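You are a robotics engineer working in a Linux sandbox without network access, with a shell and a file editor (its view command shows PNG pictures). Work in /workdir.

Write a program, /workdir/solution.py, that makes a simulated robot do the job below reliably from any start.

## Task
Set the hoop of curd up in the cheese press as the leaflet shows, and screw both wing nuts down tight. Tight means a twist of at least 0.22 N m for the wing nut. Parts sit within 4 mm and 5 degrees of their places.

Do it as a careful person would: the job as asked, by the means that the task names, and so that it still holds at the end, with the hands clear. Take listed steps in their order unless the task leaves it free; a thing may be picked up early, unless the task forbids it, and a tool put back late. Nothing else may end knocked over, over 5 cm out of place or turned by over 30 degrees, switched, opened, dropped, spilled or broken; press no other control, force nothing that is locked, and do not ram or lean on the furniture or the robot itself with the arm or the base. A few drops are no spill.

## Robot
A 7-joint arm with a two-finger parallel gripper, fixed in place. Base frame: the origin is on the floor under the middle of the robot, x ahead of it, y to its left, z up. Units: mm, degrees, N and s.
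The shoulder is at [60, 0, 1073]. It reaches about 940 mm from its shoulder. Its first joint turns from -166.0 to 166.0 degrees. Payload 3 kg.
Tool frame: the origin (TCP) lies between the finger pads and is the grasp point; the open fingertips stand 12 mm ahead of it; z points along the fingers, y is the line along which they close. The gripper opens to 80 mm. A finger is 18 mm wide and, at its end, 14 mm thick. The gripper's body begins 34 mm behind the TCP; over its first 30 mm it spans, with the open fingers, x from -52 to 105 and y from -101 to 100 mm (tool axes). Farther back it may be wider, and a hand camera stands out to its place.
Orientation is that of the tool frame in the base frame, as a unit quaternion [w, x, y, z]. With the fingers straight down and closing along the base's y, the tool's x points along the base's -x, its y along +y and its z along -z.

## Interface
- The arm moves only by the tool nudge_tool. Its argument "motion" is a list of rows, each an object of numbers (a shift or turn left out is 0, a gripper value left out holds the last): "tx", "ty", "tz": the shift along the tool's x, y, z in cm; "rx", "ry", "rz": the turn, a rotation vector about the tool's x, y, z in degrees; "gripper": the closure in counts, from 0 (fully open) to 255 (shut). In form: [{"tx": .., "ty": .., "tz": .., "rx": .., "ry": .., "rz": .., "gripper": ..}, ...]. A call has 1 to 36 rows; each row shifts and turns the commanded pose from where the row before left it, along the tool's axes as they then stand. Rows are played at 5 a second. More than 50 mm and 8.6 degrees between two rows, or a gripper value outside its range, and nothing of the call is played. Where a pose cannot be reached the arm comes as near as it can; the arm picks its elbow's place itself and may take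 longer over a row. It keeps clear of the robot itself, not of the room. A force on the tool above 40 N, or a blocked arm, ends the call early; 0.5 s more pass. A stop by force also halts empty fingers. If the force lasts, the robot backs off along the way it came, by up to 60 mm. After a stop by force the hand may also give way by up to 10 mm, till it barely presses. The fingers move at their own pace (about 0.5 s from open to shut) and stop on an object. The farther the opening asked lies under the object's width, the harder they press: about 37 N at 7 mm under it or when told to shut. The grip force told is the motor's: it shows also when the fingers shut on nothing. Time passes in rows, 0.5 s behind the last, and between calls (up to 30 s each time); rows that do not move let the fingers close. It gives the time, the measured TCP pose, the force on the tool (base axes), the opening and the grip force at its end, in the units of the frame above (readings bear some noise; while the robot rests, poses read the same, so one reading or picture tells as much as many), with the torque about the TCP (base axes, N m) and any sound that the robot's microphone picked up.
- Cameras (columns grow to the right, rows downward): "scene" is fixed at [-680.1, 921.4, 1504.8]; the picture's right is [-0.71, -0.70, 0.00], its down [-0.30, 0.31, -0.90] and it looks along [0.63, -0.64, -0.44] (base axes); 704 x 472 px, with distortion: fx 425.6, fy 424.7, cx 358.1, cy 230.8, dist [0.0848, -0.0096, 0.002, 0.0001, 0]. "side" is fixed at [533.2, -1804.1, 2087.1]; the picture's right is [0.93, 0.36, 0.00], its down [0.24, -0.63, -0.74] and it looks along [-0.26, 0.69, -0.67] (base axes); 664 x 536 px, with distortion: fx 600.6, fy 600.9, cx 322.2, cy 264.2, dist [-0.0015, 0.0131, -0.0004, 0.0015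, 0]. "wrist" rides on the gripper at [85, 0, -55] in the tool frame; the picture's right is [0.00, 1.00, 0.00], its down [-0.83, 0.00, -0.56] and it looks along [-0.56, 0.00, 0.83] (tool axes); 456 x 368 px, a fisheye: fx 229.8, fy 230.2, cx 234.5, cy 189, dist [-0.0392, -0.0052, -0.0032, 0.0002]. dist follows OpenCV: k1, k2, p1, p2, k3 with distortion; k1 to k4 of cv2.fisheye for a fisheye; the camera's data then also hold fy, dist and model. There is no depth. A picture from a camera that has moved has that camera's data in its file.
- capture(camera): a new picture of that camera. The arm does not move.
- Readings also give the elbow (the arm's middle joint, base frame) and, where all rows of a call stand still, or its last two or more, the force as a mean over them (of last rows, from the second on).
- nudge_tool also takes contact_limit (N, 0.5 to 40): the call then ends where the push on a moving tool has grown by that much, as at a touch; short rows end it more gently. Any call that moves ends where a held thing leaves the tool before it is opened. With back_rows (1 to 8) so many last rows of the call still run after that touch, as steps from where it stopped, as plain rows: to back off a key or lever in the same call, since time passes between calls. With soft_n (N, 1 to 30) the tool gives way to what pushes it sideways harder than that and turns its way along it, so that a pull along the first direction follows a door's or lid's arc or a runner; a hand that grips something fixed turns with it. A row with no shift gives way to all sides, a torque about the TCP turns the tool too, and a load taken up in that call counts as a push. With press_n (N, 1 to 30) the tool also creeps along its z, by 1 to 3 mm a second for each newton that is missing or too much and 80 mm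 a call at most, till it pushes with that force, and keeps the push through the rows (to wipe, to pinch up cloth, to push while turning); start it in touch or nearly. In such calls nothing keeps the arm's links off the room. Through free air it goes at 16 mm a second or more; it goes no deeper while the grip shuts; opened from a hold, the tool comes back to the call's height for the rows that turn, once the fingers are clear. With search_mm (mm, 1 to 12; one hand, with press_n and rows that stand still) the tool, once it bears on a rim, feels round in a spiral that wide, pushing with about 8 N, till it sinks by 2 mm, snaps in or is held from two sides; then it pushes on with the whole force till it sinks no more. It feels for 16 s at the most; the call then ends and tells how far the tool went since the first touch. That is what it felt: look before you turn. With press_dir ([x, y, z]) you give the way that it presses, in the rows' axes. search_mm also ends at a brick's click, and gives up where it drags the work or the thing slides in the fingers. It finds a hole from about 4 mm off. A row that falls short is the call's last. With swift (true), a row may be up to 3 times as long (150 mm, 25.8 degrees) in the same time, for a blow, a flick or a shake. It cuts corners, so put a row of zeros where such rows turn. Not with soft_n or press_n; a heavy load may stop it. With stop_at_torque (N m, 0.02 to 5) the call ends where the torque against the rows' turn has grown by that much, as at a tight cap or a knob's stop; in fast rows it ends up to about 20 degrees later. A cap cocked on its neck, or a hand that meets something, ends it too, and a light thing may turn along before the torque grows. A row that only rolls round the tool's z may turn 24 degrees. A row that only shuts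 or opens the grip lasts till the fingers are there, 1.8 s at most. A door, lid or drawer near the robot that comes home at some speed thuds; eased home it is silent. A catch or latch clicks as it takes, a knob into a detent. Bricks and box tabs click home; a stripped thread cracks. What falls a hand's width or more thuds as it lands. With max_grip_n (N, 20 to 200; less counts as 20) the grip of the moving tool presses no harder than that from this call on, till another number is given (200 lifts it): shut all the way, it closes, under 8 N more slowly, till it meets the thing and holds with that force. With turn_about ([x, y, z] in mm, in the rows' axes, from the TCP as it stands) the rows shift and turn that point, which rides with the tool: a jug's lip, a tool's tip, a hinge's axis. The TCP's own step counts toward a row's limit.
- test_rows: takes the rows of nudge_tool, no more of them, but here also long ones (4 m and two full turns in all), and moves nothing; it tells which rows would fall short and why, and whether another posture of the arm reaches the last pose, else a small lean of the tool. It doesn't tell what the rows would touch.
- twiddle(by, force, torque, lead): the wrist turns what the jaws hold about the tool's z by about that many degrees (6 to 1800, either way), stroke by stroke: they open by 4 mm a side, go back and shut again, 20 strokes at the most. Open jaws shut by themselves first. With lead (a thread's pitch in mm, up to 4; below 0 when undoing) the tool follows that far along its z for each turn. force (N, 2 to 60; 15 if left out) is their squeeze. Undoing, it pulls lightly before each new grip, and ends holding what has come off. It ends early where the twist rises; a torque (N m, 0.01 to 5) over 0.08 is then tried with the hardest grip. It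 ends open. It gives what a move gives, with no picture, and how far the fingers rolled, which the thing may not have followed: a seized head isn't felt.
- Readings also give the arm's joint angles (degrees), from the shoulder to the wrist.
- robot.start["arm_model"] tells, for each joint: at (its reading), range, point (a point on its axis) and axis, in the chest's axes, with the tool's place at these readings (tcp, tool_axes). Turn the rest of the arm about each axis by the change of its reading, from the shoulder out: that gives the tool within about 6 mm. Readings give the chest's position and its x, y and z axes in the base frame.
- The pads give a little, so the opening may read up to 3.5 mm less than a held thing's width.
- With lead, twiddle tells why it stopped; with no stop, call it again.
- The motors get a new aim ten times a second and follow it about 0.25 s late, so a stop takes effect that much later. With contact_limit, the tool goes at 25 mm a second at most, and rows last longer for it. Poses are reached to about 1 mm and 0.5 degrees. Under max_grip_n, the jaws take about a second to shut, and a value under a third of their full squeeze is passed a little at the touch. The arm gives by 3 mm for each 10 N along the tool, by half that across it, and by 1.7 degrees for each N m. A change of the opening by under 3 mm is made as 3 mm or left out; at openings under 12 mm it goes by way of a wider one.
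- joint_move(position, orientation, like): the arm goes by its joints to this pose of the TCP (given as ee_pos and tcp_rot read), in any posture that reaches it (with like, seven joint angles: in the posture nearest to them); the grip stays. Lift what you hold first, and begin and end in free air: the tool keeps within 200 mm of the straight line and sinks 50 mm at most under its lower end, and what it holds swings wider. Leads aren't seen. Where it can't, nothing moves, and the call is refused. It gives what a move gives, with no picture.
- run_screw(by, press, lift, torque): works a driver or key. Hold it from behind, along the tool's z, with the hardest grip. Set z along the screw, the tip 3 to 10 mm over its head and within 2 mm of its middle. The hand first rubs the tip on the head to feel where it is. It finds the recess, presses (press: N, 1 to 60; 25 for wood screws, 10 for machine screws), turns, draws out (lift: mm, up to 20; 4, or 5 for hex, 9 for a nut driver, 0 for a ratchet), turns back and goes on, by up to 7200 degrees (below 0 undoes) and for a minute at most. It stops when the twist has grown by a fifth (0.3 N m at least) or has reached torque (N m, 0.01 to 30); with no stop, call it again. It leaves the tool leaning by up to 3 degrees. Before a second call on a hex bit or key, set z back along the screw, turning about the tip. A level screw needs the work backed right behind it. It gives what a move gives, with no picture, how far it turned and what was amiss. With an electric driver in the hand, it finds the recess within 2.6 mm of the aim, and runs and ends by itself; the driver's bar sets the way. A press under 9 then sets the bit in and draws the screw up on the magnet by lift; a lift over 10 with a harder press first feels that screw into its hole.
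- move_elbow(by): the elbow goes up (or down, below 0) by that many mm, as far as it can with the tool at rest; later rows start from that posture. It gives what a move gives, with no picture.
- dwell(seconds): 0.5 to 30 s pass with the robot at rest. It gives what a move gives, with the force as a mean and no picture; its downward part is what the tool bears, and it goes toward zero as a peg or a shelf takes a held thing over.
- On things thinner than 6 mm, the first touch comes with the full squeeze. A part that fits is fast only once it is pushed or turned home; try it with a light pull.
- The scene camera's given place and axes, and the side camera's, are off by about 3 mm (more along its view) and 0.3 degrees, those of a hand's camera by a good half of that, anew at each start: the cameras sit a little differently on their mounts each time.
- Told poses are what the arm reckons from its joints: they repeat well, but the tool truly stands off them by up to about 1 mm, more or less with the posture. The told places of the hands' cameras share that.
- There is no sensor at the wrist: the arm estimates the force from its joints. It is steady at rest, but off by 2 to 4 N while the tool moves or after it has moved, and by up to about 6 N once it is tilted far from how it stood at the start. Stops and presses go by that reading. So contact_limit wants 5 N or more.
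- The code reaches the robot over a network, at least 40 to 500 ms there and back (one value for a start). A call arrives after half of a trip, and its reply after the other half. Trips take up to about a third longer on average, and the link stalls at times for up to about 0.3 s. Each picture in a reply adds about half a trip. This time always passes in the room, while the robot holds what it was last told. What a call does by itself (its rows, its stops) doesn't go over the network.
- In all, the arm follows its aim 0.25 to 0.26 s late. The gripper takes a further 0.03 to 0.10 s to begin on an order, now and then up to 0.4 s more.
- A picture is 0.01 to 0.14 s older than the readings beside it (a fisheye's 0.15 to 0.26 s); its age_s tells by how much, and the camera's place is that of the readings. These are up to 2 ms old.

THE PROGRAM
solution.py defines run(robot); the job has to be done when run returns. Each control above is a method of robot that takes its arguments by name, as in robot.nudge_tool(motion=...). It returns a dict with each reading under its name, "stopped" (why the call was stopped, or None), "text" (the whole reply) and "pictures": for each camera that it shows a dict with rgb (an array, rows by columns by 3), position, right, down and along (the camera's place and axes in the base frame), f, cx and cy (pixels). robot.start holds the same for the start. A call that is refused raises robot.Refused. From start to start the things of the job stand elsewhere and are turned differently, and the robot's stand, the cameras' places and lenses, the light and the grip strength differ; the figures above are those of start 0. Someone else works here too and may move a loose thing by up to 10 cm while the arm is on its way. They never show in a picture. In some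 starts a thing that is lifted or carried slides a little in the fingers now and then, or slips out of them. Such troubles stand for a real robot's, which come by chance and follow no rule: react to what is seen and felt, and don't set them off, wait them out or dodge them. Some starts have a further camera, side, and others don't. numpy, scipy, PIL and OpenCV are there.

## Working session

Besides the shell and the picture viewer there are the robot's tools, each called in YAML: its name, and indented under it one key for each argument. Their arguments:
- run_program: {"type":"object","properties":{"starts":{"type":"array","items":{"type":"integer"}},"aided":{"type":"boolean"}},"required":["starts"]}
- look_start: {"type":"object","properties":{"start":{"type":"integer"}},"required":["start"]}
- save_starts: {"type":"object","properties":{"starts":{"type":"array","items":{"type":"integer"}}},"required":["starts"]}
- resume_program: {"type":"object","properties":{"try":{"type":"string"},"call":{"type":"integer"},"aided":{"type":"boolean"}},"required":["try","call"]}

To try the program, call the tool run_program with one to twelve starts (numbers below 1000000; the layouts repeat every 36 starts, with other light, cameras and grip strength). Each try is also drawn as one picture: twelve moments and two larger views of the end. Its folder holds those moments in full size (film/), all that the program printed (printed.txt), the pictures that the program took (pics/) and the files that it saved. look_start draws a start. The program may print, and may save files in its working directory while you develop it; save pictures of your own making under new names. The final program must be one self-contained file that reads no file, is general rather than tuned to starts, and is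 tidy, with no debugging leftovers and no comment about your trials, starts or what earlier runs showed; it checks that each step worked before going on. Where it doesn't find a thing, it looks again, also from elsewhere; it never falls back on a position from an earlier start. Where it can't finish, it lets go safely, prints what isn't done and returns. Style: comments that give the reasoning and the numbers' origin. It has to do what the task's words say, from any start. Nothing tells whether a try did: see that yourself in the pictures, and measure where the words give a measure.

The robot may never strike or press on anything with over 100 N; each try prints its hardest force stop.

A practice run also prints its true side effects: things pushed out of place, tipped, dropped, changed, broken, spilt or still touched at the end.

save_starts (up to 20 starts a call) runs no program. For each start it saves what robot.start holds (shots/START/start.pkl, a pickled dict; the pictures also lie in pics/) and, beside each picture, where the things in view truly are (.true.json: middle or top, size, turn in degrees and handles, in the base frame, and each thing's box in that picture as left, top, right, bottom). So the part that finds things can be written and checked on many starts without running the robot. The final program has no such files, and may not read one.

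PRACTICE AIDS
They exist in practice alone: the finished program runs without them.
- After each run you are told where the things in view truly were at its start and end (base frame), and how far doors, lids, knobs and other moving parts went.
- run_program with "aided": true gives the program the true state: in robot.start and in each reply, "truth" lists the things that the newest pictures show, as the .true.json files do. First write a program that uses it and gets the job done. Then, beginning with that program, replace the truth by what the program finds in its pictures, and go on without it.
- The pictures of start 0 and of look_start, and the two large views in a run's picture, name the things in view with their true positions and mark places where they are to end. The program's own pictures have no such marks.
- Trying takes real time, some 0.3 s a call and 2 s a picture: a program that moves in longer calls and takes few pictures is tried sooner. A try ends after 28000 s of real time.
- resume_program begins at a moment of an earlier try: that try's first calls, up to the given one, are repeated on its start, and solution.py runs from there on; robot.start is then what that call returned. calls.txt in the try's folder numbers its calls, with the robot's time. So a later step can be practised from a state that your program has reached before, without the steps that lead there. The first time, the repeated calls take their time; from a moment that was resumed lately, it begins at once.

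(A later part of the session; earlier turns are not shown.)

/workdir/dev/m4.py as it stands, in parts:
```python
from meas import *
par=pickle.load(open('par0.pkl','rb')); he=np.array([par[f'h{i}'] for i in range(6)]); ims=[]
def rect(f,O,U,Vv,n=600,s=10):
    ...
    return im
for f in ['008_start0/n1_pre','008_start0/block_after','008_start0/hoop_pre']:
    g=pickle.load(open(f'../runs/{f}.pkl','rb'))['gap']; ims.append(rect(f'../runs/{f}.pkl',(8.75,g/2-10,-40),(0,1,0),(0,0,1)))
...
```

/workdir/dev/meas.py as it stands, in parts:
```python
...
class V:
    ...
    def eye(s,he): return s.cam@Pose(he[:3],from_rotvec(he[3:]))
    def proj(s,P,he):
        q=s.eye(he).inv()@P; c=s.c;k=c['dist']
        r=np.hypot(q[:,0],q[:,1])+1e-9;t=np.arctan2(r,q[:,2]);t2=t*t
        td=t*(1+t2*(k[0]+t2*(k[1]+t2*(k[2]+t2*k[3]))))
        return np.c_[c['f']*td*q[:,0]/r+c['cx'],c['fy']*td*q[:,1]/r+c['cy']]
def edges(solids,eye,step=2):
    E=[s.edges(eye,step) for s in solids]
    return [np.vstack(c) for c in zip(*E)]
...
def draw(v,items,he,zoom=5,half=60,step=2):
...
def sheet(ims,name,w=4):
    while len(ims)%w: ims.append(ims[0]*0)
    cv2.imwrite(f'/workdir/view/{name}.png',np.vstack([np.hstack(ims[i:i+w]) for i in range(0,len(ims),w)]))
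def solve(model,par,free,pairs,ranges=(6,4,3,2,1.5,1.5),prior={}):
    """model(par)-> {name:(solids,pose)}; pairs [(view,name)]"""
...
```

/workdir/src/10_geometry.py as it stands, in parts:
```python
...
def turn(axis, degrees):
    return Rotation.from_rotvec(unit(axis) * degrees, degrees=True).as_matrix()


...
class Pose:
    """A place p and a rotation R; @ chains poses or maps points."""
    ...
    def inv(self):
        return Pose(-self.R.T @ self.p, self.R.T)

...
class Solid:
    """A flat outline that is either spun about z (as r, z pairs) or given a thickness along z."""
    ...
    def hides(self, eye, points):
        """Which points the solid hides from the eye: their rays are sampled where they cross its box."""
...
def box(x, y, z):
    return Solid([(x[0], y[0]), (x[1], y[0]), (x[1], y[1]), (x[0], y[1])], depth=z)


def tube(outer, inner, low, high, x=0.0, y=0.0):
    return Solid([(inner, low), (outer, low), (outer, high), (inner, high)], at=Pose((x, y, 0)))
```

View /workdir/view/a.png

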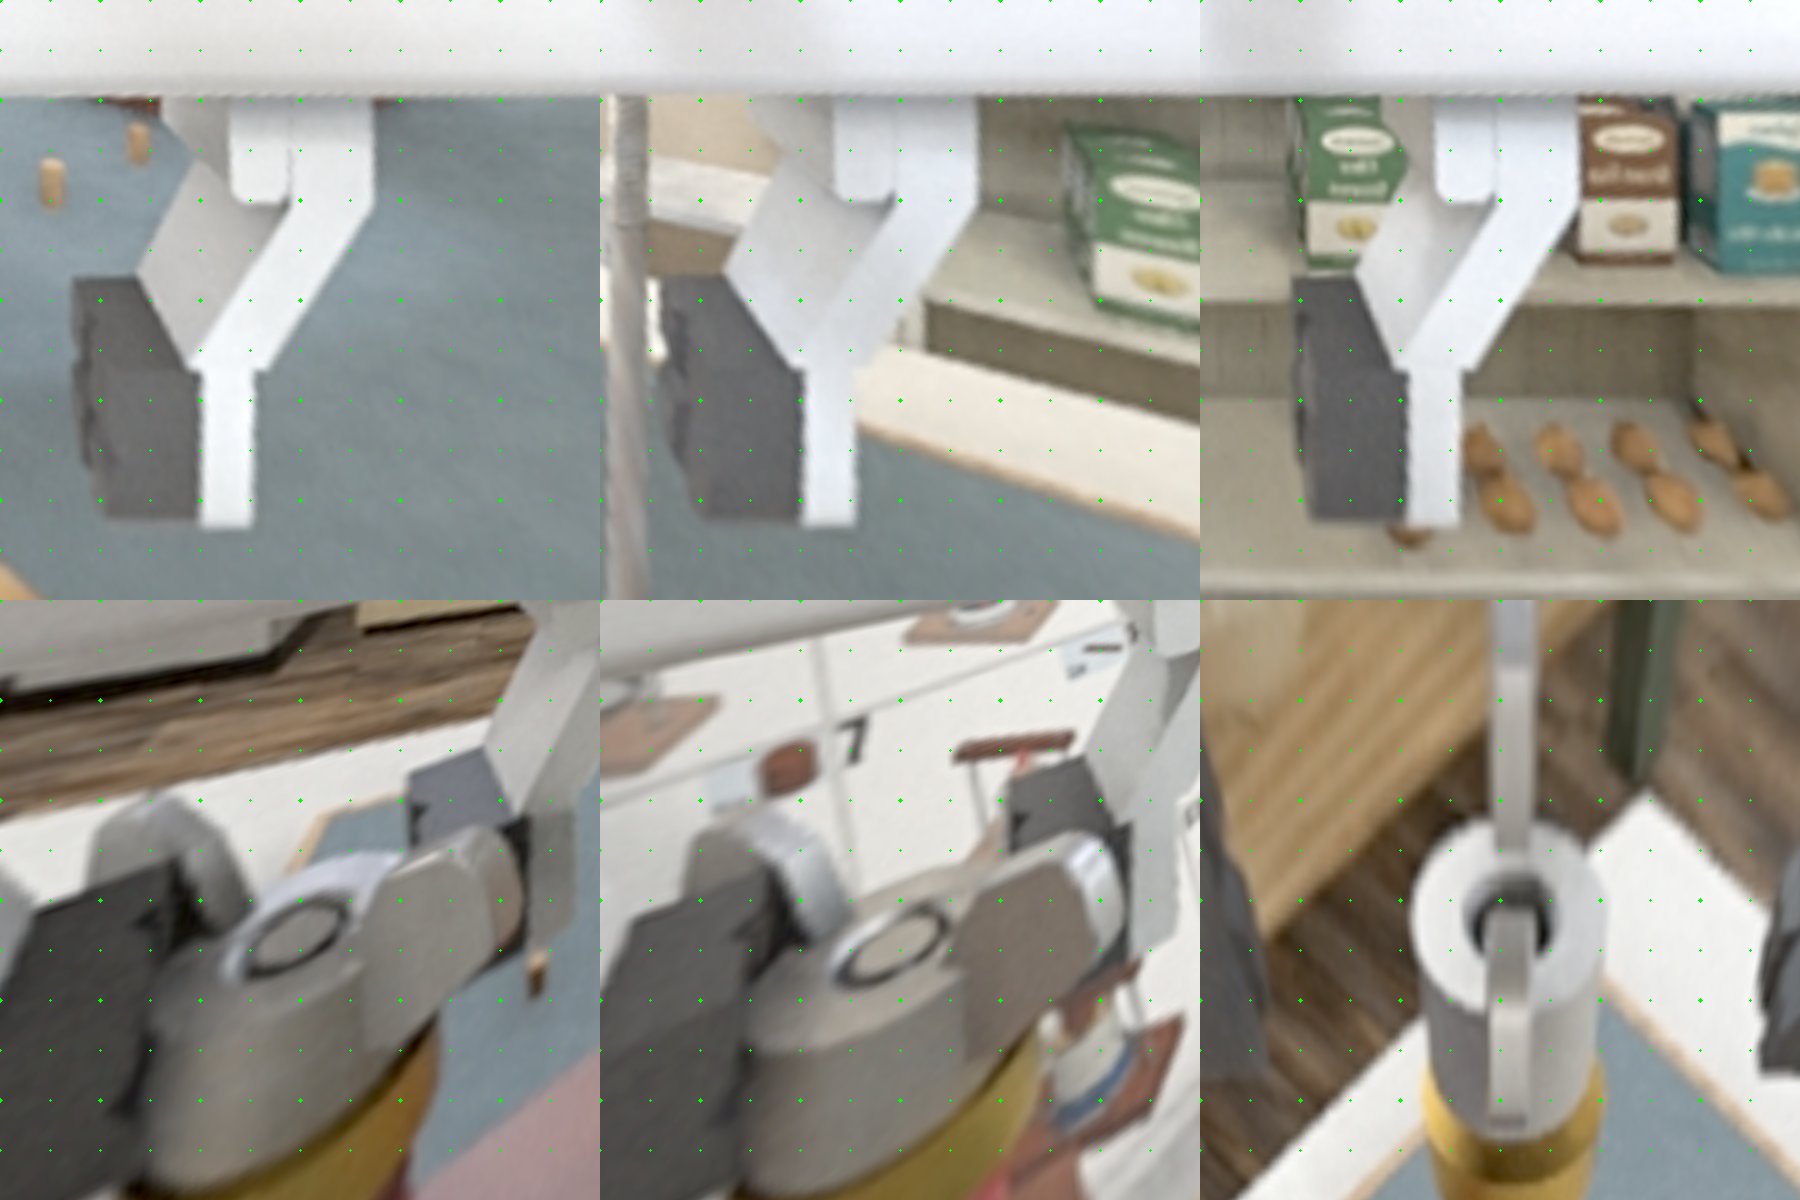

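```bash
cd /workdir/dev && cat > m5.py <<'EOF'
import meas
from meas import *
par=pickle.load(open('par0.pkl','rb')); hk=[f'h{i}' for i in range(6)]
def L(r,ns): return {n:V(f'/workdir/runs/{r}_start0/{n}.pkl') for n in ns.split()}
W=L('008','pan_pre pan_after cup_pre cup_after hoop_pre hoop_after foll_pre foll_after block_pre block_after bar_pre bar_after s1_pre s2_pre c1_pre c2_pre n1_pre s1_after s2_after c1_after c2_after c1_over c2_over s1_over s2_over n1_over')
for n,v in W.items(): v.gap=pickle.load(open(v.name,'rb'))['gap']
FO=[(-1,-4),(-1,12.5),(16,12.5),(17,-3),(28,-20),(28,-35),(12,-35),(12,-20),(9,-4)]
def fsol(gap,o,d): return [Solid((np.array(o)+[gap/2,0])*[s,1],depth=(-d,d),at=Pose(R=np.array([[0,0,1],[1,0,0],[0,1,0]]))) for s in(1,-1)]
def visible(v,solids,pose,he,step=2):
    e=pose.inv()@v.eye(he).p
    P,T,Lf=edges(solids,e,step); ok=np.ones(len(P),bool)
    for s in solids: ok&=~s.hides(e,Lf)
    if not getattr(solids[0],'finger',0):
        for s in fsol(v.gap,FO,10): ok&=~s.hides(v.tool.inv()@v.eye(he).p,v.tool.inv()@(pose@Lf))
        for s in OCC.get(v.name.split('/')[-1][:-4],[]) if getattr(solids[0],'base',0) else []: ok&=~s.hides(e,Lf)
    else: ok&=(P[:,0]>7)&(P[:,2]>-28)&(abs(P[:,1])>v.gap/2+3)
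    uv=v.proj(pose@P,he)
    ok&=(np.hypot(uv[:,0]-234,uv[:,1]-189)<225)&(uv[:,1]>4)&(uv[:,1]<325)&(uv[:,0]>4)&(uv[:,0]<451)
    return P,T,ok
meas.visible=visible
st=[tube(57,0,24,41),tube(49,0,29,57),tube(45,0,34,124),tube(22,0,118,154),box((-100,100),(-15,15),(154,172))]
OCC={n:st[:k] for n,k in dict(pan_after=1,cup_pre=1,cup_after=2,hoop_after=3,foll_after=3,block_after=4,bar_after=5,s1_over=5,s2_over=5).items()}
par.update(fx=8.75,f0=10,f1=15,f2=12.3,f3=-3,f4=27.5,f5=-20,f6=17,f7=19,f8=9,rt=220,rr=4,bw=62,bl=105,bh=23.5,fk=11.7,fr=40.5,br=21.8,sr=9,cr=12,ch=8,fh=13,ft=40,bt=36,bar_w=15,bar_h=18,bar_l=100,c0=48.7,c1=48.7)
par.update(spring2x=593,spring2y=468,spring2a=0)
def model(q):
    S=dict(base=[box((-q['bl'],q['bl']),(-q['bw'],q['bw']),(0,q['bh']))]+[tube(q['rr'],0,31,q['rt'],s*q['rod']) for s in(-1,1)]+[tube(q['pinr'],0,q['bh'],q['bh']+q['pinh'],a*q['pin'],b*q['pin']) for a in(-1,1) for b in(-1,1)],
     cup=[Solid([(0,0),(q['c0'],0),(q['c1'],28),(q['c1']-q['cw'],28),(q['c0']-q['cw'],q['cf']),(0,q['cf'])])],
     hoop=[Solid([(0,0),(q['hr'],0),(q['hr'],90),(q['hr']-q['hw'],90),(q['hr']-q['hw'],q['hc']),(0,q['hc'])])],
     foll=[Solid([(0,0),(q['fr'],0),(q['fr'],q['fh']),(q['fk'],q['fh']),(q['fk'],q['ft']),(0,q['ft'])])],block=[tube(q['br'],0,0,q['bt'])],
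     bar=[box((-q['bar_l'],q['bar_l']),(-q['bar_w'],q['bar_w']),(0,q['bar_h']))]+[tube(q['hole'],0,q['bar_h']-.1,q['bar_h'],s*q['rod']) for s in(-1,1)],spring=[tube(q['sr'],q['si'],0,30)],spring2=[tube(q['sr'],q['si'],0,30)],collar=[tube(q['cr'],q['ci'],12,12+q['ch'])],collar2=[tube(q['cr'],q['ci'],12,12+q['ch'])])
    S['base'][0].base=1
    M={k:(S[k],Pose((q[k+'x'],q[k+'y'],752),turn(Z,q[k+'a']))) for k in S}
    for n in FV:
        f=fsol(W[n].gap,[(q['f0'],q['f3']),(q['f0'],q['f2']),(q['f1'],q['f2']),(q['f1'],q['f3']),(q['f6'],q['f3']-.1),(q['f4'],q['f5']),(q['f4'],-35),(q['f7'],-35),(q['f7'],q['f5']),(q['f8'],q['f3']-.1)],9); f[0].finger=1; M['f'+n]=(f,W[n].tool)
    return M
FV='pan_pre block_pre bar_after c1_pre s1_pre'.split()
pairs=[(W[v],n) for n,vs in dict(base='pan_pre pan_after cup_after hoop_after foll_after block_after bar_after s1_over s2_over bar_pre s2_pre',cup='cup_pre',hoop='hoop_pre',foll='foll_pre',block='block_pre',bar='bar_pre pan_after cup_after hoop_after',spring='s1_pre',spring2='s2_pre cup_after',collar='c1_pre bar_after s1_over',collar2='c2_pre c1_pre bar_after s1_over').items() for v in vs.split()]
pos='base cup hoop foll block bar spring spring2 collar collar2'.split()
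pr={k+c:.3 for k in pos for c in 'xya'}; pr.update(h3=.3,h4=.3,h5=.3,rt=.3,bl=.3,bw=.3,ft=.3,bt=.3,ch=.3,bar_h=.3,bar_l=.3)
par=solve(model,par,hk+[k+c for k in pos for c in 'xy']+'basea bara bh bl bw rt rr rod pin pinr pinh c0 c1 cw cf hr hw hc fr fh fk ft br bt bar_l bar_w bar_h hole sr si cr ci ch'.split(),pairs,ranges=(3,2,1.5,1.5),prior=pr)
par=solve(model,par,'f0 f1 f2 f3 f4 f5 f6 f7 f8'.split(),[(W[n],'f'+n) for n in FV],ranges=(3,2,1.5,1.5))
p2=solve(model,par,'h0 h1 h2'.split(),[(W[n],'f'+n) for n in FV],ranges=(2,1.5,1.5))
pickle.dump(par,open('par1.pkl','wb'))
he=np.array([par[k] for k in hk]);M=model(par)
sheet([draw(W[v],[M[n]],he,step=2) for n,v in [x.split(':') for x in 'base:bar_after base:s1_over base:hoop_after fpan_pre:pan_pre cup:cup_pre hoop:hoop_pre foll:foll_pre block:block_pre spring:s1_pre collar:c1_pre bar:bar_pre fc1_pre:c1_pre'.split()]],'a')
EOF
time python3 m5.py
```

```text
rms 0.24 h0=-0.97 h1=0.12 h2=-1.13 h3=-0.06 h4=0.43 h5=0.05 basex=449.04 basey=484.87 cupx=226.79 cupy=503.98 hoopx=186.10 hoopy=650.70 follx=675.06 folly=322.28 blockx=647.07 blocky=226.06 barx=378.56 bary=357.23 springx=565.00 springy=251.09 spring2x=593.04 spring2y=467.97 collarx=541.09 collary=286.95 collar2x=502.12 collar2y=325.14 basea=-44.89 bara=-44.92 bh=22.83 bl=104.89 bw=61.80 rt=219.99 rr=3.92 rod=81.95 pin=41.78 pinr=2.31 pinh=11.14 c0=48.19 c1=48.84 cw=2.75 cf=3.20 hr=44.54 hw=2.11 hc=53.65 fr=40.63 fh=12.57 fk=12.06 ft=39.97 br=21.73 bt=35.92 bar_l=99.84 bar_w=14.88 bar_h=17.68 hole=4.53 sr=8.69 si=5.28 cr=11.92 ci=5.03 ch=8.01
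rms 0.32 f0=9.22 f1=14.50 f2=10.52 f3=-3.95 f4=26.59 f5=-21.72 f6=15.62 f7=18.20 f8=8.81
rms 0.32 h0=-1.36 h1=-0.18 h2=-0.99
real	0m9.558s
user	0m10.030s
sys	0m0.134s
```

View /workdir/view/a.png

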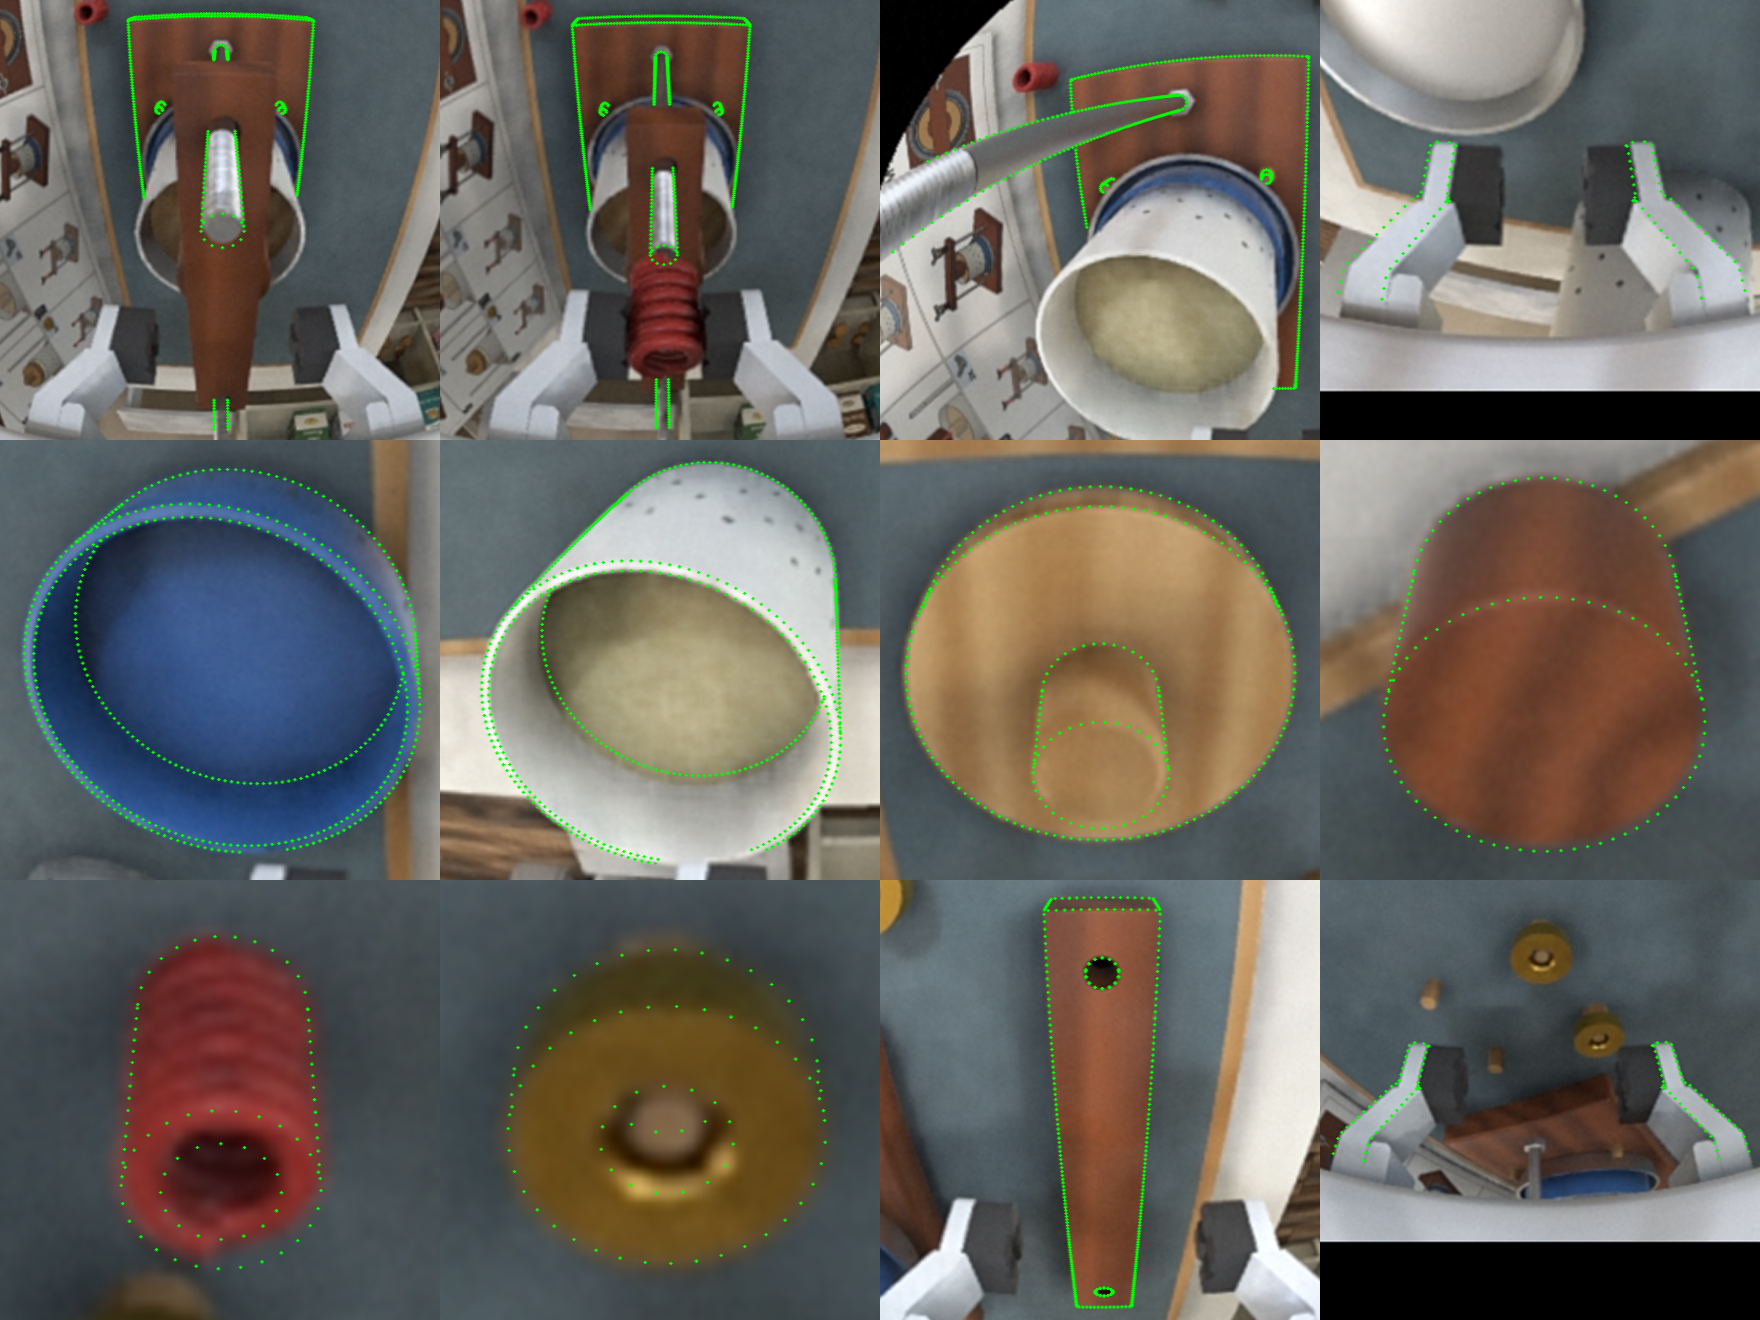

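```bash
cd /workdir; ls; ls src dev; wc -l src/*.py dev/*.py; cat src/10_geometry.py src/20_parts.py
```

```text
dev
pics
runs
shots
solution.py
src
start0
view
dev:
build.py
cam.py
exp1.py
exp2.py
exp3.py
exp4.py
fake.py
feas.py
lib0.py
m1.py
m2.py
m3.py
m4.py
m5.py
meas.py
nulls.py
par0.pkl
par1.pkl
sheet.py
truth.py
world.py

src:
10_geometry.py
20_parts.py
30_arm.py
40_room.py
  191 src/10_geometry.py
   59 src/20_parts.py
  176 src/30_arm.py
  160 src/40_room.py
    8 dev/build.py
   18 dev/cam.py
   51 dev/exp1.py
   23 dev/exp2.py
   42 dev/exp3.py
   25 dev/exp4.py
   24 dev/fake.py
   29 dev/feas.py
   32 dev/lib0.py
   22 dev/m1.py
   36 dev/m2.py
   19 dev/m3.py
   17 dev/m4.py
   45 dev/m5.py
   73 dev/meas.py
   17 dev/nulls.py
   11 dev/sheet.py
   15 dev/truth.py
   22 dev/world.py
 1115 total
import itertools

import cv2
import numpy as np
from scipy.spatial import cKDTree
from scipy.spatial.transform import Rotation

X, Y, Z = np.eye(3)


# ---------------------------------------------------------------- geometry

def unit(v):
    v = np.asarray(v, float)
    return v / (np.linalg.norm(v, axis=-1, keepdims=True) + 1e-12)


def norm(v):
    return float(np.linalg.norm(v))


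def turn(axis, degrees):
    return Rotation.from_rotvec(unit(axis) * degrees, degrees=True).as_matrix()


def rotvec(R):
    return Rotation.from_matrix(R).as_rotvec(degrees=True)


def from_rotvec(v):
    return Rotation.from_rotvec(v, degrees=True).as_matrix()


def angle(a, b):
    return float(np.degrees(np.arccos(np.clip(unit(a) @ unit(b), -1, 1))))


def swing(a, b):
    """The smallest rotation that takes direction a to direction b."""
    axis = np.cross(a, b)
    if norm(axis) < 1e-9:
        axis = np.cross(a, X if abs(unit(a)[0]) < 0.9 else Y)
    return turn(axis, angle(a, b))


def heading(v):
    return float(np.degrees(np.arctan2(v[1], v[0])))


def level(v):
    return np.array([v[0], v[1], 0.0])


class Pose:
    """A place p and a rotation R; @ chains poses or maps points."""

    def __init__(self, p=(0, 0, 0), R=np.eye(3)):
        self.p, self.R = np.array(p, float), np.array(R, float)

    def __matmul__(self, other):
        if isinstance(other, Pose):
            return Pose(self.R @ other.p + self.p, self.R @ other.R)
        return np.asarray(other, float) @ self.R.T + self.p

    def __add__(self, shift):
        return Pose(self.p + shift, self.R)

    def inv(self):
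        return Pose(-self.R.T @ self.p, self.R.T)

    def moved(self, d):
        """Shifted by d[:3] and turned about its own origin by the rotation vector d[3:]."""
        return Pose(self.p + d[:3], from_rotvec(d[3:]) @ self.R)

    def toward(self, other, share):
        return self.moved(share * self.gap_to(other))

    def gap_to(self, other):
        return np.r_[other.p - self.p, rotvec(other.R @ self.R.T)]

    @property
    def axis(self):
        return self.R[:, 2]


class Solid:
    """A flat outline that is either spun about z (as r, z pairs) or given a thickness along z."""

    CELL = 0.25     # mm per cell of the outline's raster

    def __init__(self, outline, depth=None, at=Pose(), faint=()):
        self.outline, self.depth, self.at, self.faint = np.array(outline, float), depth, at, faint
        self.to_local = at.inv()
        ahead = np.roll(self.outline, -1, 0)
        area = np.sum(self.outline[:, 0] * ahead[:, 1] - self.outline[:, 1] * ahead[:, 0])
        self.normals = unit((ahead - self.outline)[:, ::-1] * [1, -1]) * np.sign(area)
        low, high = self.outline.min(0), self.outline.max(0)
        self.origin = low - 2 * self.CELL
        cells = (self.outline - self.origin) / self.CELL
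        self.raster = np.zeros(np.ceil(cells.max(0)[::-1]).astype(int) + 3, np.uint8)
        cv2.fillPoly(self.raster, [np.round(cells * 8).astype(np.int32)], 1, shift=3)
        if depth is None:
            self.low, self.high = np.array([-high[0], -high[0], low[1]]), np.array([high[0], high[0], high[1]])
        else:
            self.low, self.high = np.r_[low, depth[0]], np.r_[high, depth[1]]

    def contains(self, q):
        """For points in the solid's own axes."""
        flat = (np.hypot(q[..., 0], q[..., 1]), q[..., 2]) if self.depth is None else (q[..., 0], q[..., 1])
        i, j = (np.clip((flat[k] - self.origin[k]) / self.CELL + 0.5, 0, self.raster.shape[1 - k] - 1).astype(int)
                for k in (0, 1))
        return (self.raster[j, i] > 0) & (q[..., 2] >= self.low[2]) & (q[..., 2] <= self.high[2])

    def hides(self, eye, points):
        """Which points the solid hides from the eye: their rays are sampled where they cross its box."""
        eye, points = self.to_local @ eye, self.to_local @ points
        ray = eye - points + 1e-9
        a, b = (self.low - points) / ray, (self.high - points) / ray
        length = np.linalg.norm(ray, axis=1)
        first = np.maximum(np.minimum(a, b).max(1), 1.0 / length)    # a point doesn't hide itself
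        last = np.minimum(np.maximum(a, b).min(1), 1)
        hidden = first < last
        if hidden.any():
            steps = int(np.clip(((last - first) * length)[hidden].max() / 0.8, 4, 120))
            t = first[hidden, None] + (last - first)[hidden, None] * np.linspace(0, 1, steps)
            hidden[hidden] = self.contains(points[hidden, None] + t[..., None] * ray[hidden, None]).any(1)
        return hidden

    def skin(self, step):
        """Points spread over the surface, and their outward normals."""
        found = []
        for a, b, n in zip(self.outline, np.roll(self.outline, -1, 0), self.normals):
            for u, v in np.linspace(a, b, int(np.ceil(norm(b - a) / step)) + 1):
                if self.depth is not None:
                    z = np.linspace(*self.depth, int(np.ceil(np.ptp(self.depth) / step)) + 1)
                    found.append(np.c_[u + 0 * z, v + 0 * z, z, np.tile([n[0], n[1], 0], (len(z), 1))])
                elif max(a[0], b[0]) > 0:
                    t = np.linspace(0, 2 * np.pi, max(8, int(6.3 * u / step)), endpoint=False)
                    c, s = np.cos(t), np.sin(t)
                    found.append(np.c_[u * c, u * s, v + 0 * t, n[0] * c, n[0] * s, n[1] + 0 * t])
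        if self.depth is not None:
            grid = np.mgrid[self.low[0]:self.high[0]:step, self.low[1]:self.high[1]:step].reshape(2, -1).T + step / 2
            for z, side in zip(self.depth, (-1, 1)):
                face = np.c_[grid, np.tile([z, 0, 0, side], (len(grid), 1))]
                found.append(face[self.contains(face[:, :3])])
        found = np.vstack(found)
        return self.at @ found[:, :3], found[:, 3:] @ self.at.R.T

    def edges(self, eye, step):
        """Points on the rims and outlines that may show from the eye, with their tangents.

        The third array holds the same points a hair off the surface, for the test of what is hidden."""
        eye = self.to_local @ eye
        out, ahead, normals = self.outline, np.roll(self.outline, -1, 0), self.normals
        corners = unit(normals + np.roll(normals, 1, 0))
        found = []

        def line(a, b, off):
            count = max(1, int(norm(b - a) / step))
            points = a + (b - a) * ((np.arange(count) + 0.5) / count)[:, None]
            found.append((points, np.tile(unit(b - a), (count, 1)), points + 0.5 * off))

        for k, (a, b, n, c) in enumerate(zip(out, ahead, normals, corners)):
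            if self.depth is None:
                if a[0] > 0 and k not in self.faint:
                    t = np.linspace(0, 2 * np.pi, max(12, int(6.3 * a[0] / step)), endpoint=False)
                    radial = np.c_[np.cos(t), np.sin(t), 0 * t]
                    points = a[0] * radial + a[1] * Z
                    found.append((points, np.cross(Z, radial), points + 0.5 * (c[0] * radial + c[1] * Z)))
                if n[0] > 0.5:
                    # The outline of a cone runs where its normal is square to the line of sight.
                    cosine = (a[0] - n[1] * (eye[2] - a[1]) / n[0]) / (np.hypot(eye[0], eye[1]) + 1e-9)
                    for side in (-1, 1) if abs(cosine) < 1 else ():
                        t = np.arctan2(eye[1], eye[0]) + side * np.arccos(cosine)
                        radial = np.array([np.cos(t), np.sin(t), 0])
                        line(a[0] * radial + a[1] * Z, b[0] * radial + b[1] * Z, radial)
            else:
                for z, side in zip(self.depth, (-1, 1)):
                    line(np.r_[a, z], np.r_[b, z], unit(np.r_[n, side]))
                if n @ normals[k - 1] < 0.3:
                    line(np.r_[a, self.depth[0]], np.r_[a, self.depth[1]], np.r_[c, 0])
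        points, tangents, lifted = (np.vstack(column) for column in zip(*found))
        return self.at @ points, tangents @ self.at.R.T, self.at @ lifted


def box(x, y, z):
    return Solid([(x[0], y[0]), (x[1], y[0]), (x[1], y[1]), (x[0], y[1])], depth=z)


def tube(outer, inner, low, high, x=0.0, y=0.0):
    return Solid([(inner, low), (outer, low), (outer, high), (inner, high)], at=Pose((x, y, 0)))


# ---------------------------------------------------------------- the parts
# Sizes in mm, measured by fitting these shapes to close pictures. Each part's origin is the
# middle of its underside as it sits in the press.

class Kind:
    """The shape and the colour class that all parts of one name share."""

    def __init__(self, name, colour, solids, step=4.0):
        self.name, self.colour, self.solids = name, colour, solids
        self.skin, self.normals = (np.vstack(column) for column in zip(*(s.skin(step) for s in solids)))
        self.low, self.high = self.skin.min(0), self.skin.max(0)
        self.radius, self.height = self.high[0], self.high[2]
        self.middle = Z * self.height / 2


class Thing:
    def __init__(self, kind, pose):
        self.kind, self.pose = kind, pose

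    @property
    def middle(self):
        return self.pose @ self.kind.middle

    @property
    def tilt(self):
        return angle(self.pose.axis, Z)


DECK = 24.5         # top of the press's wooden base
ROD_X = 82.35       # the rods stand this far from its middle
ROD_TOP = 220.0
CURD = 53.0         # top of the curd over the hoop's underside
BOARD_THICK = 12.0
PEGS = [(150, -35), (205, -35), (150, 25), (205, 25)]   # in the board's axes; the collars come on two
WING = [(8, 3), (15.5, 7), (21.5, 12.5), (23.5, 17), (22.3, 21), (18, 23), (13.5, 21.7), (9.5, 17), (6, 10.5)]

BASE = Kind("press base", "dark wood",
            [box((-105, 105), (-62, 62), (0, DECK))]
            + [tube(3.9, 0, DECK + 6, ROD_TOP, x) for x in (-ROD_X, ROD_X)]
            + [tube(2.5, 0, DECK, DECK + 11, x, y) for x in (-42, 42) for y in (-42, 42)], step=5)
PAN = Kind("drip pan", "plain", [Solid([(0, 0), (53.7, 0), (57.3, 17), (54.4, 17), (50.9, 2.5), (0, 2.5)])], step=5)
CUP = Kind("drain cup", "blue", [Solid([(0, 0), (48.7, 0), (48.7, 28), (45.8, 28), (45.8, 3), (0, 3)])], step=5)
HOOP = Kind("hoop", "plain", [Solid([(0, 0), (44.4, 0), (44.4, 90), (42.1, 90), (42.1, CURD), (0, CURD)])], step=5)
FOLLOWER = Kind("follower", "light wood", [Solid([(0, 0), (40.5, 0), (40.5, 13.2), (11.3, 13.2), (11.3, 40), (0, 40)])])
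BLOCK = Kind("pusher block", "dark wood", [tube(21.8, 0, 0, 36)])
BAR = Kind("cross bar", "dark wood",
           [box((-100, 100), (-15, 15), (0, 18))] + [tube(4.6, 0, 17.9, 18, x) for x in (-ROD_X, ROD_X)])
SPRING = Kind("spring", "red", [tube(8.8, 5.4, 0, 30)], step=3)
COLLAR = Kind("collar", "brass", [tube(12, 4.6, 0, 8)], step=3)
NUT = Kind("wing nut", "plain",
           [Solid([(4, 0), (10, 0), (9, 10.5), (4, 10.5)])]
           + [Solid(np.multiply(WING, [side, 1]), depth=(-2.1, 2.1), at=Pose(R=turn(X, 90))) for side in (-1, 1)], step=3)
BOARD = Kind("board", "mat", [box((-330, 330), (-150, 150), (-BOARD_THICK, 0))]
             + [tube(4, 0, 0, 18, x, y) for x, y in PEGS], step=8)
# The leaflet leans back behind the board. This slab is larger than it and stands a little before it.
LEAFLET = Kind("leaflet", "plain", [Solid([(-310, 0), (240, 0), (240, 340), (-310, 340)], depth=(-1, 0),
                                          at=Pose((0, 163, -BOARD_THICK), turn(X, 54)))], step=12)
```

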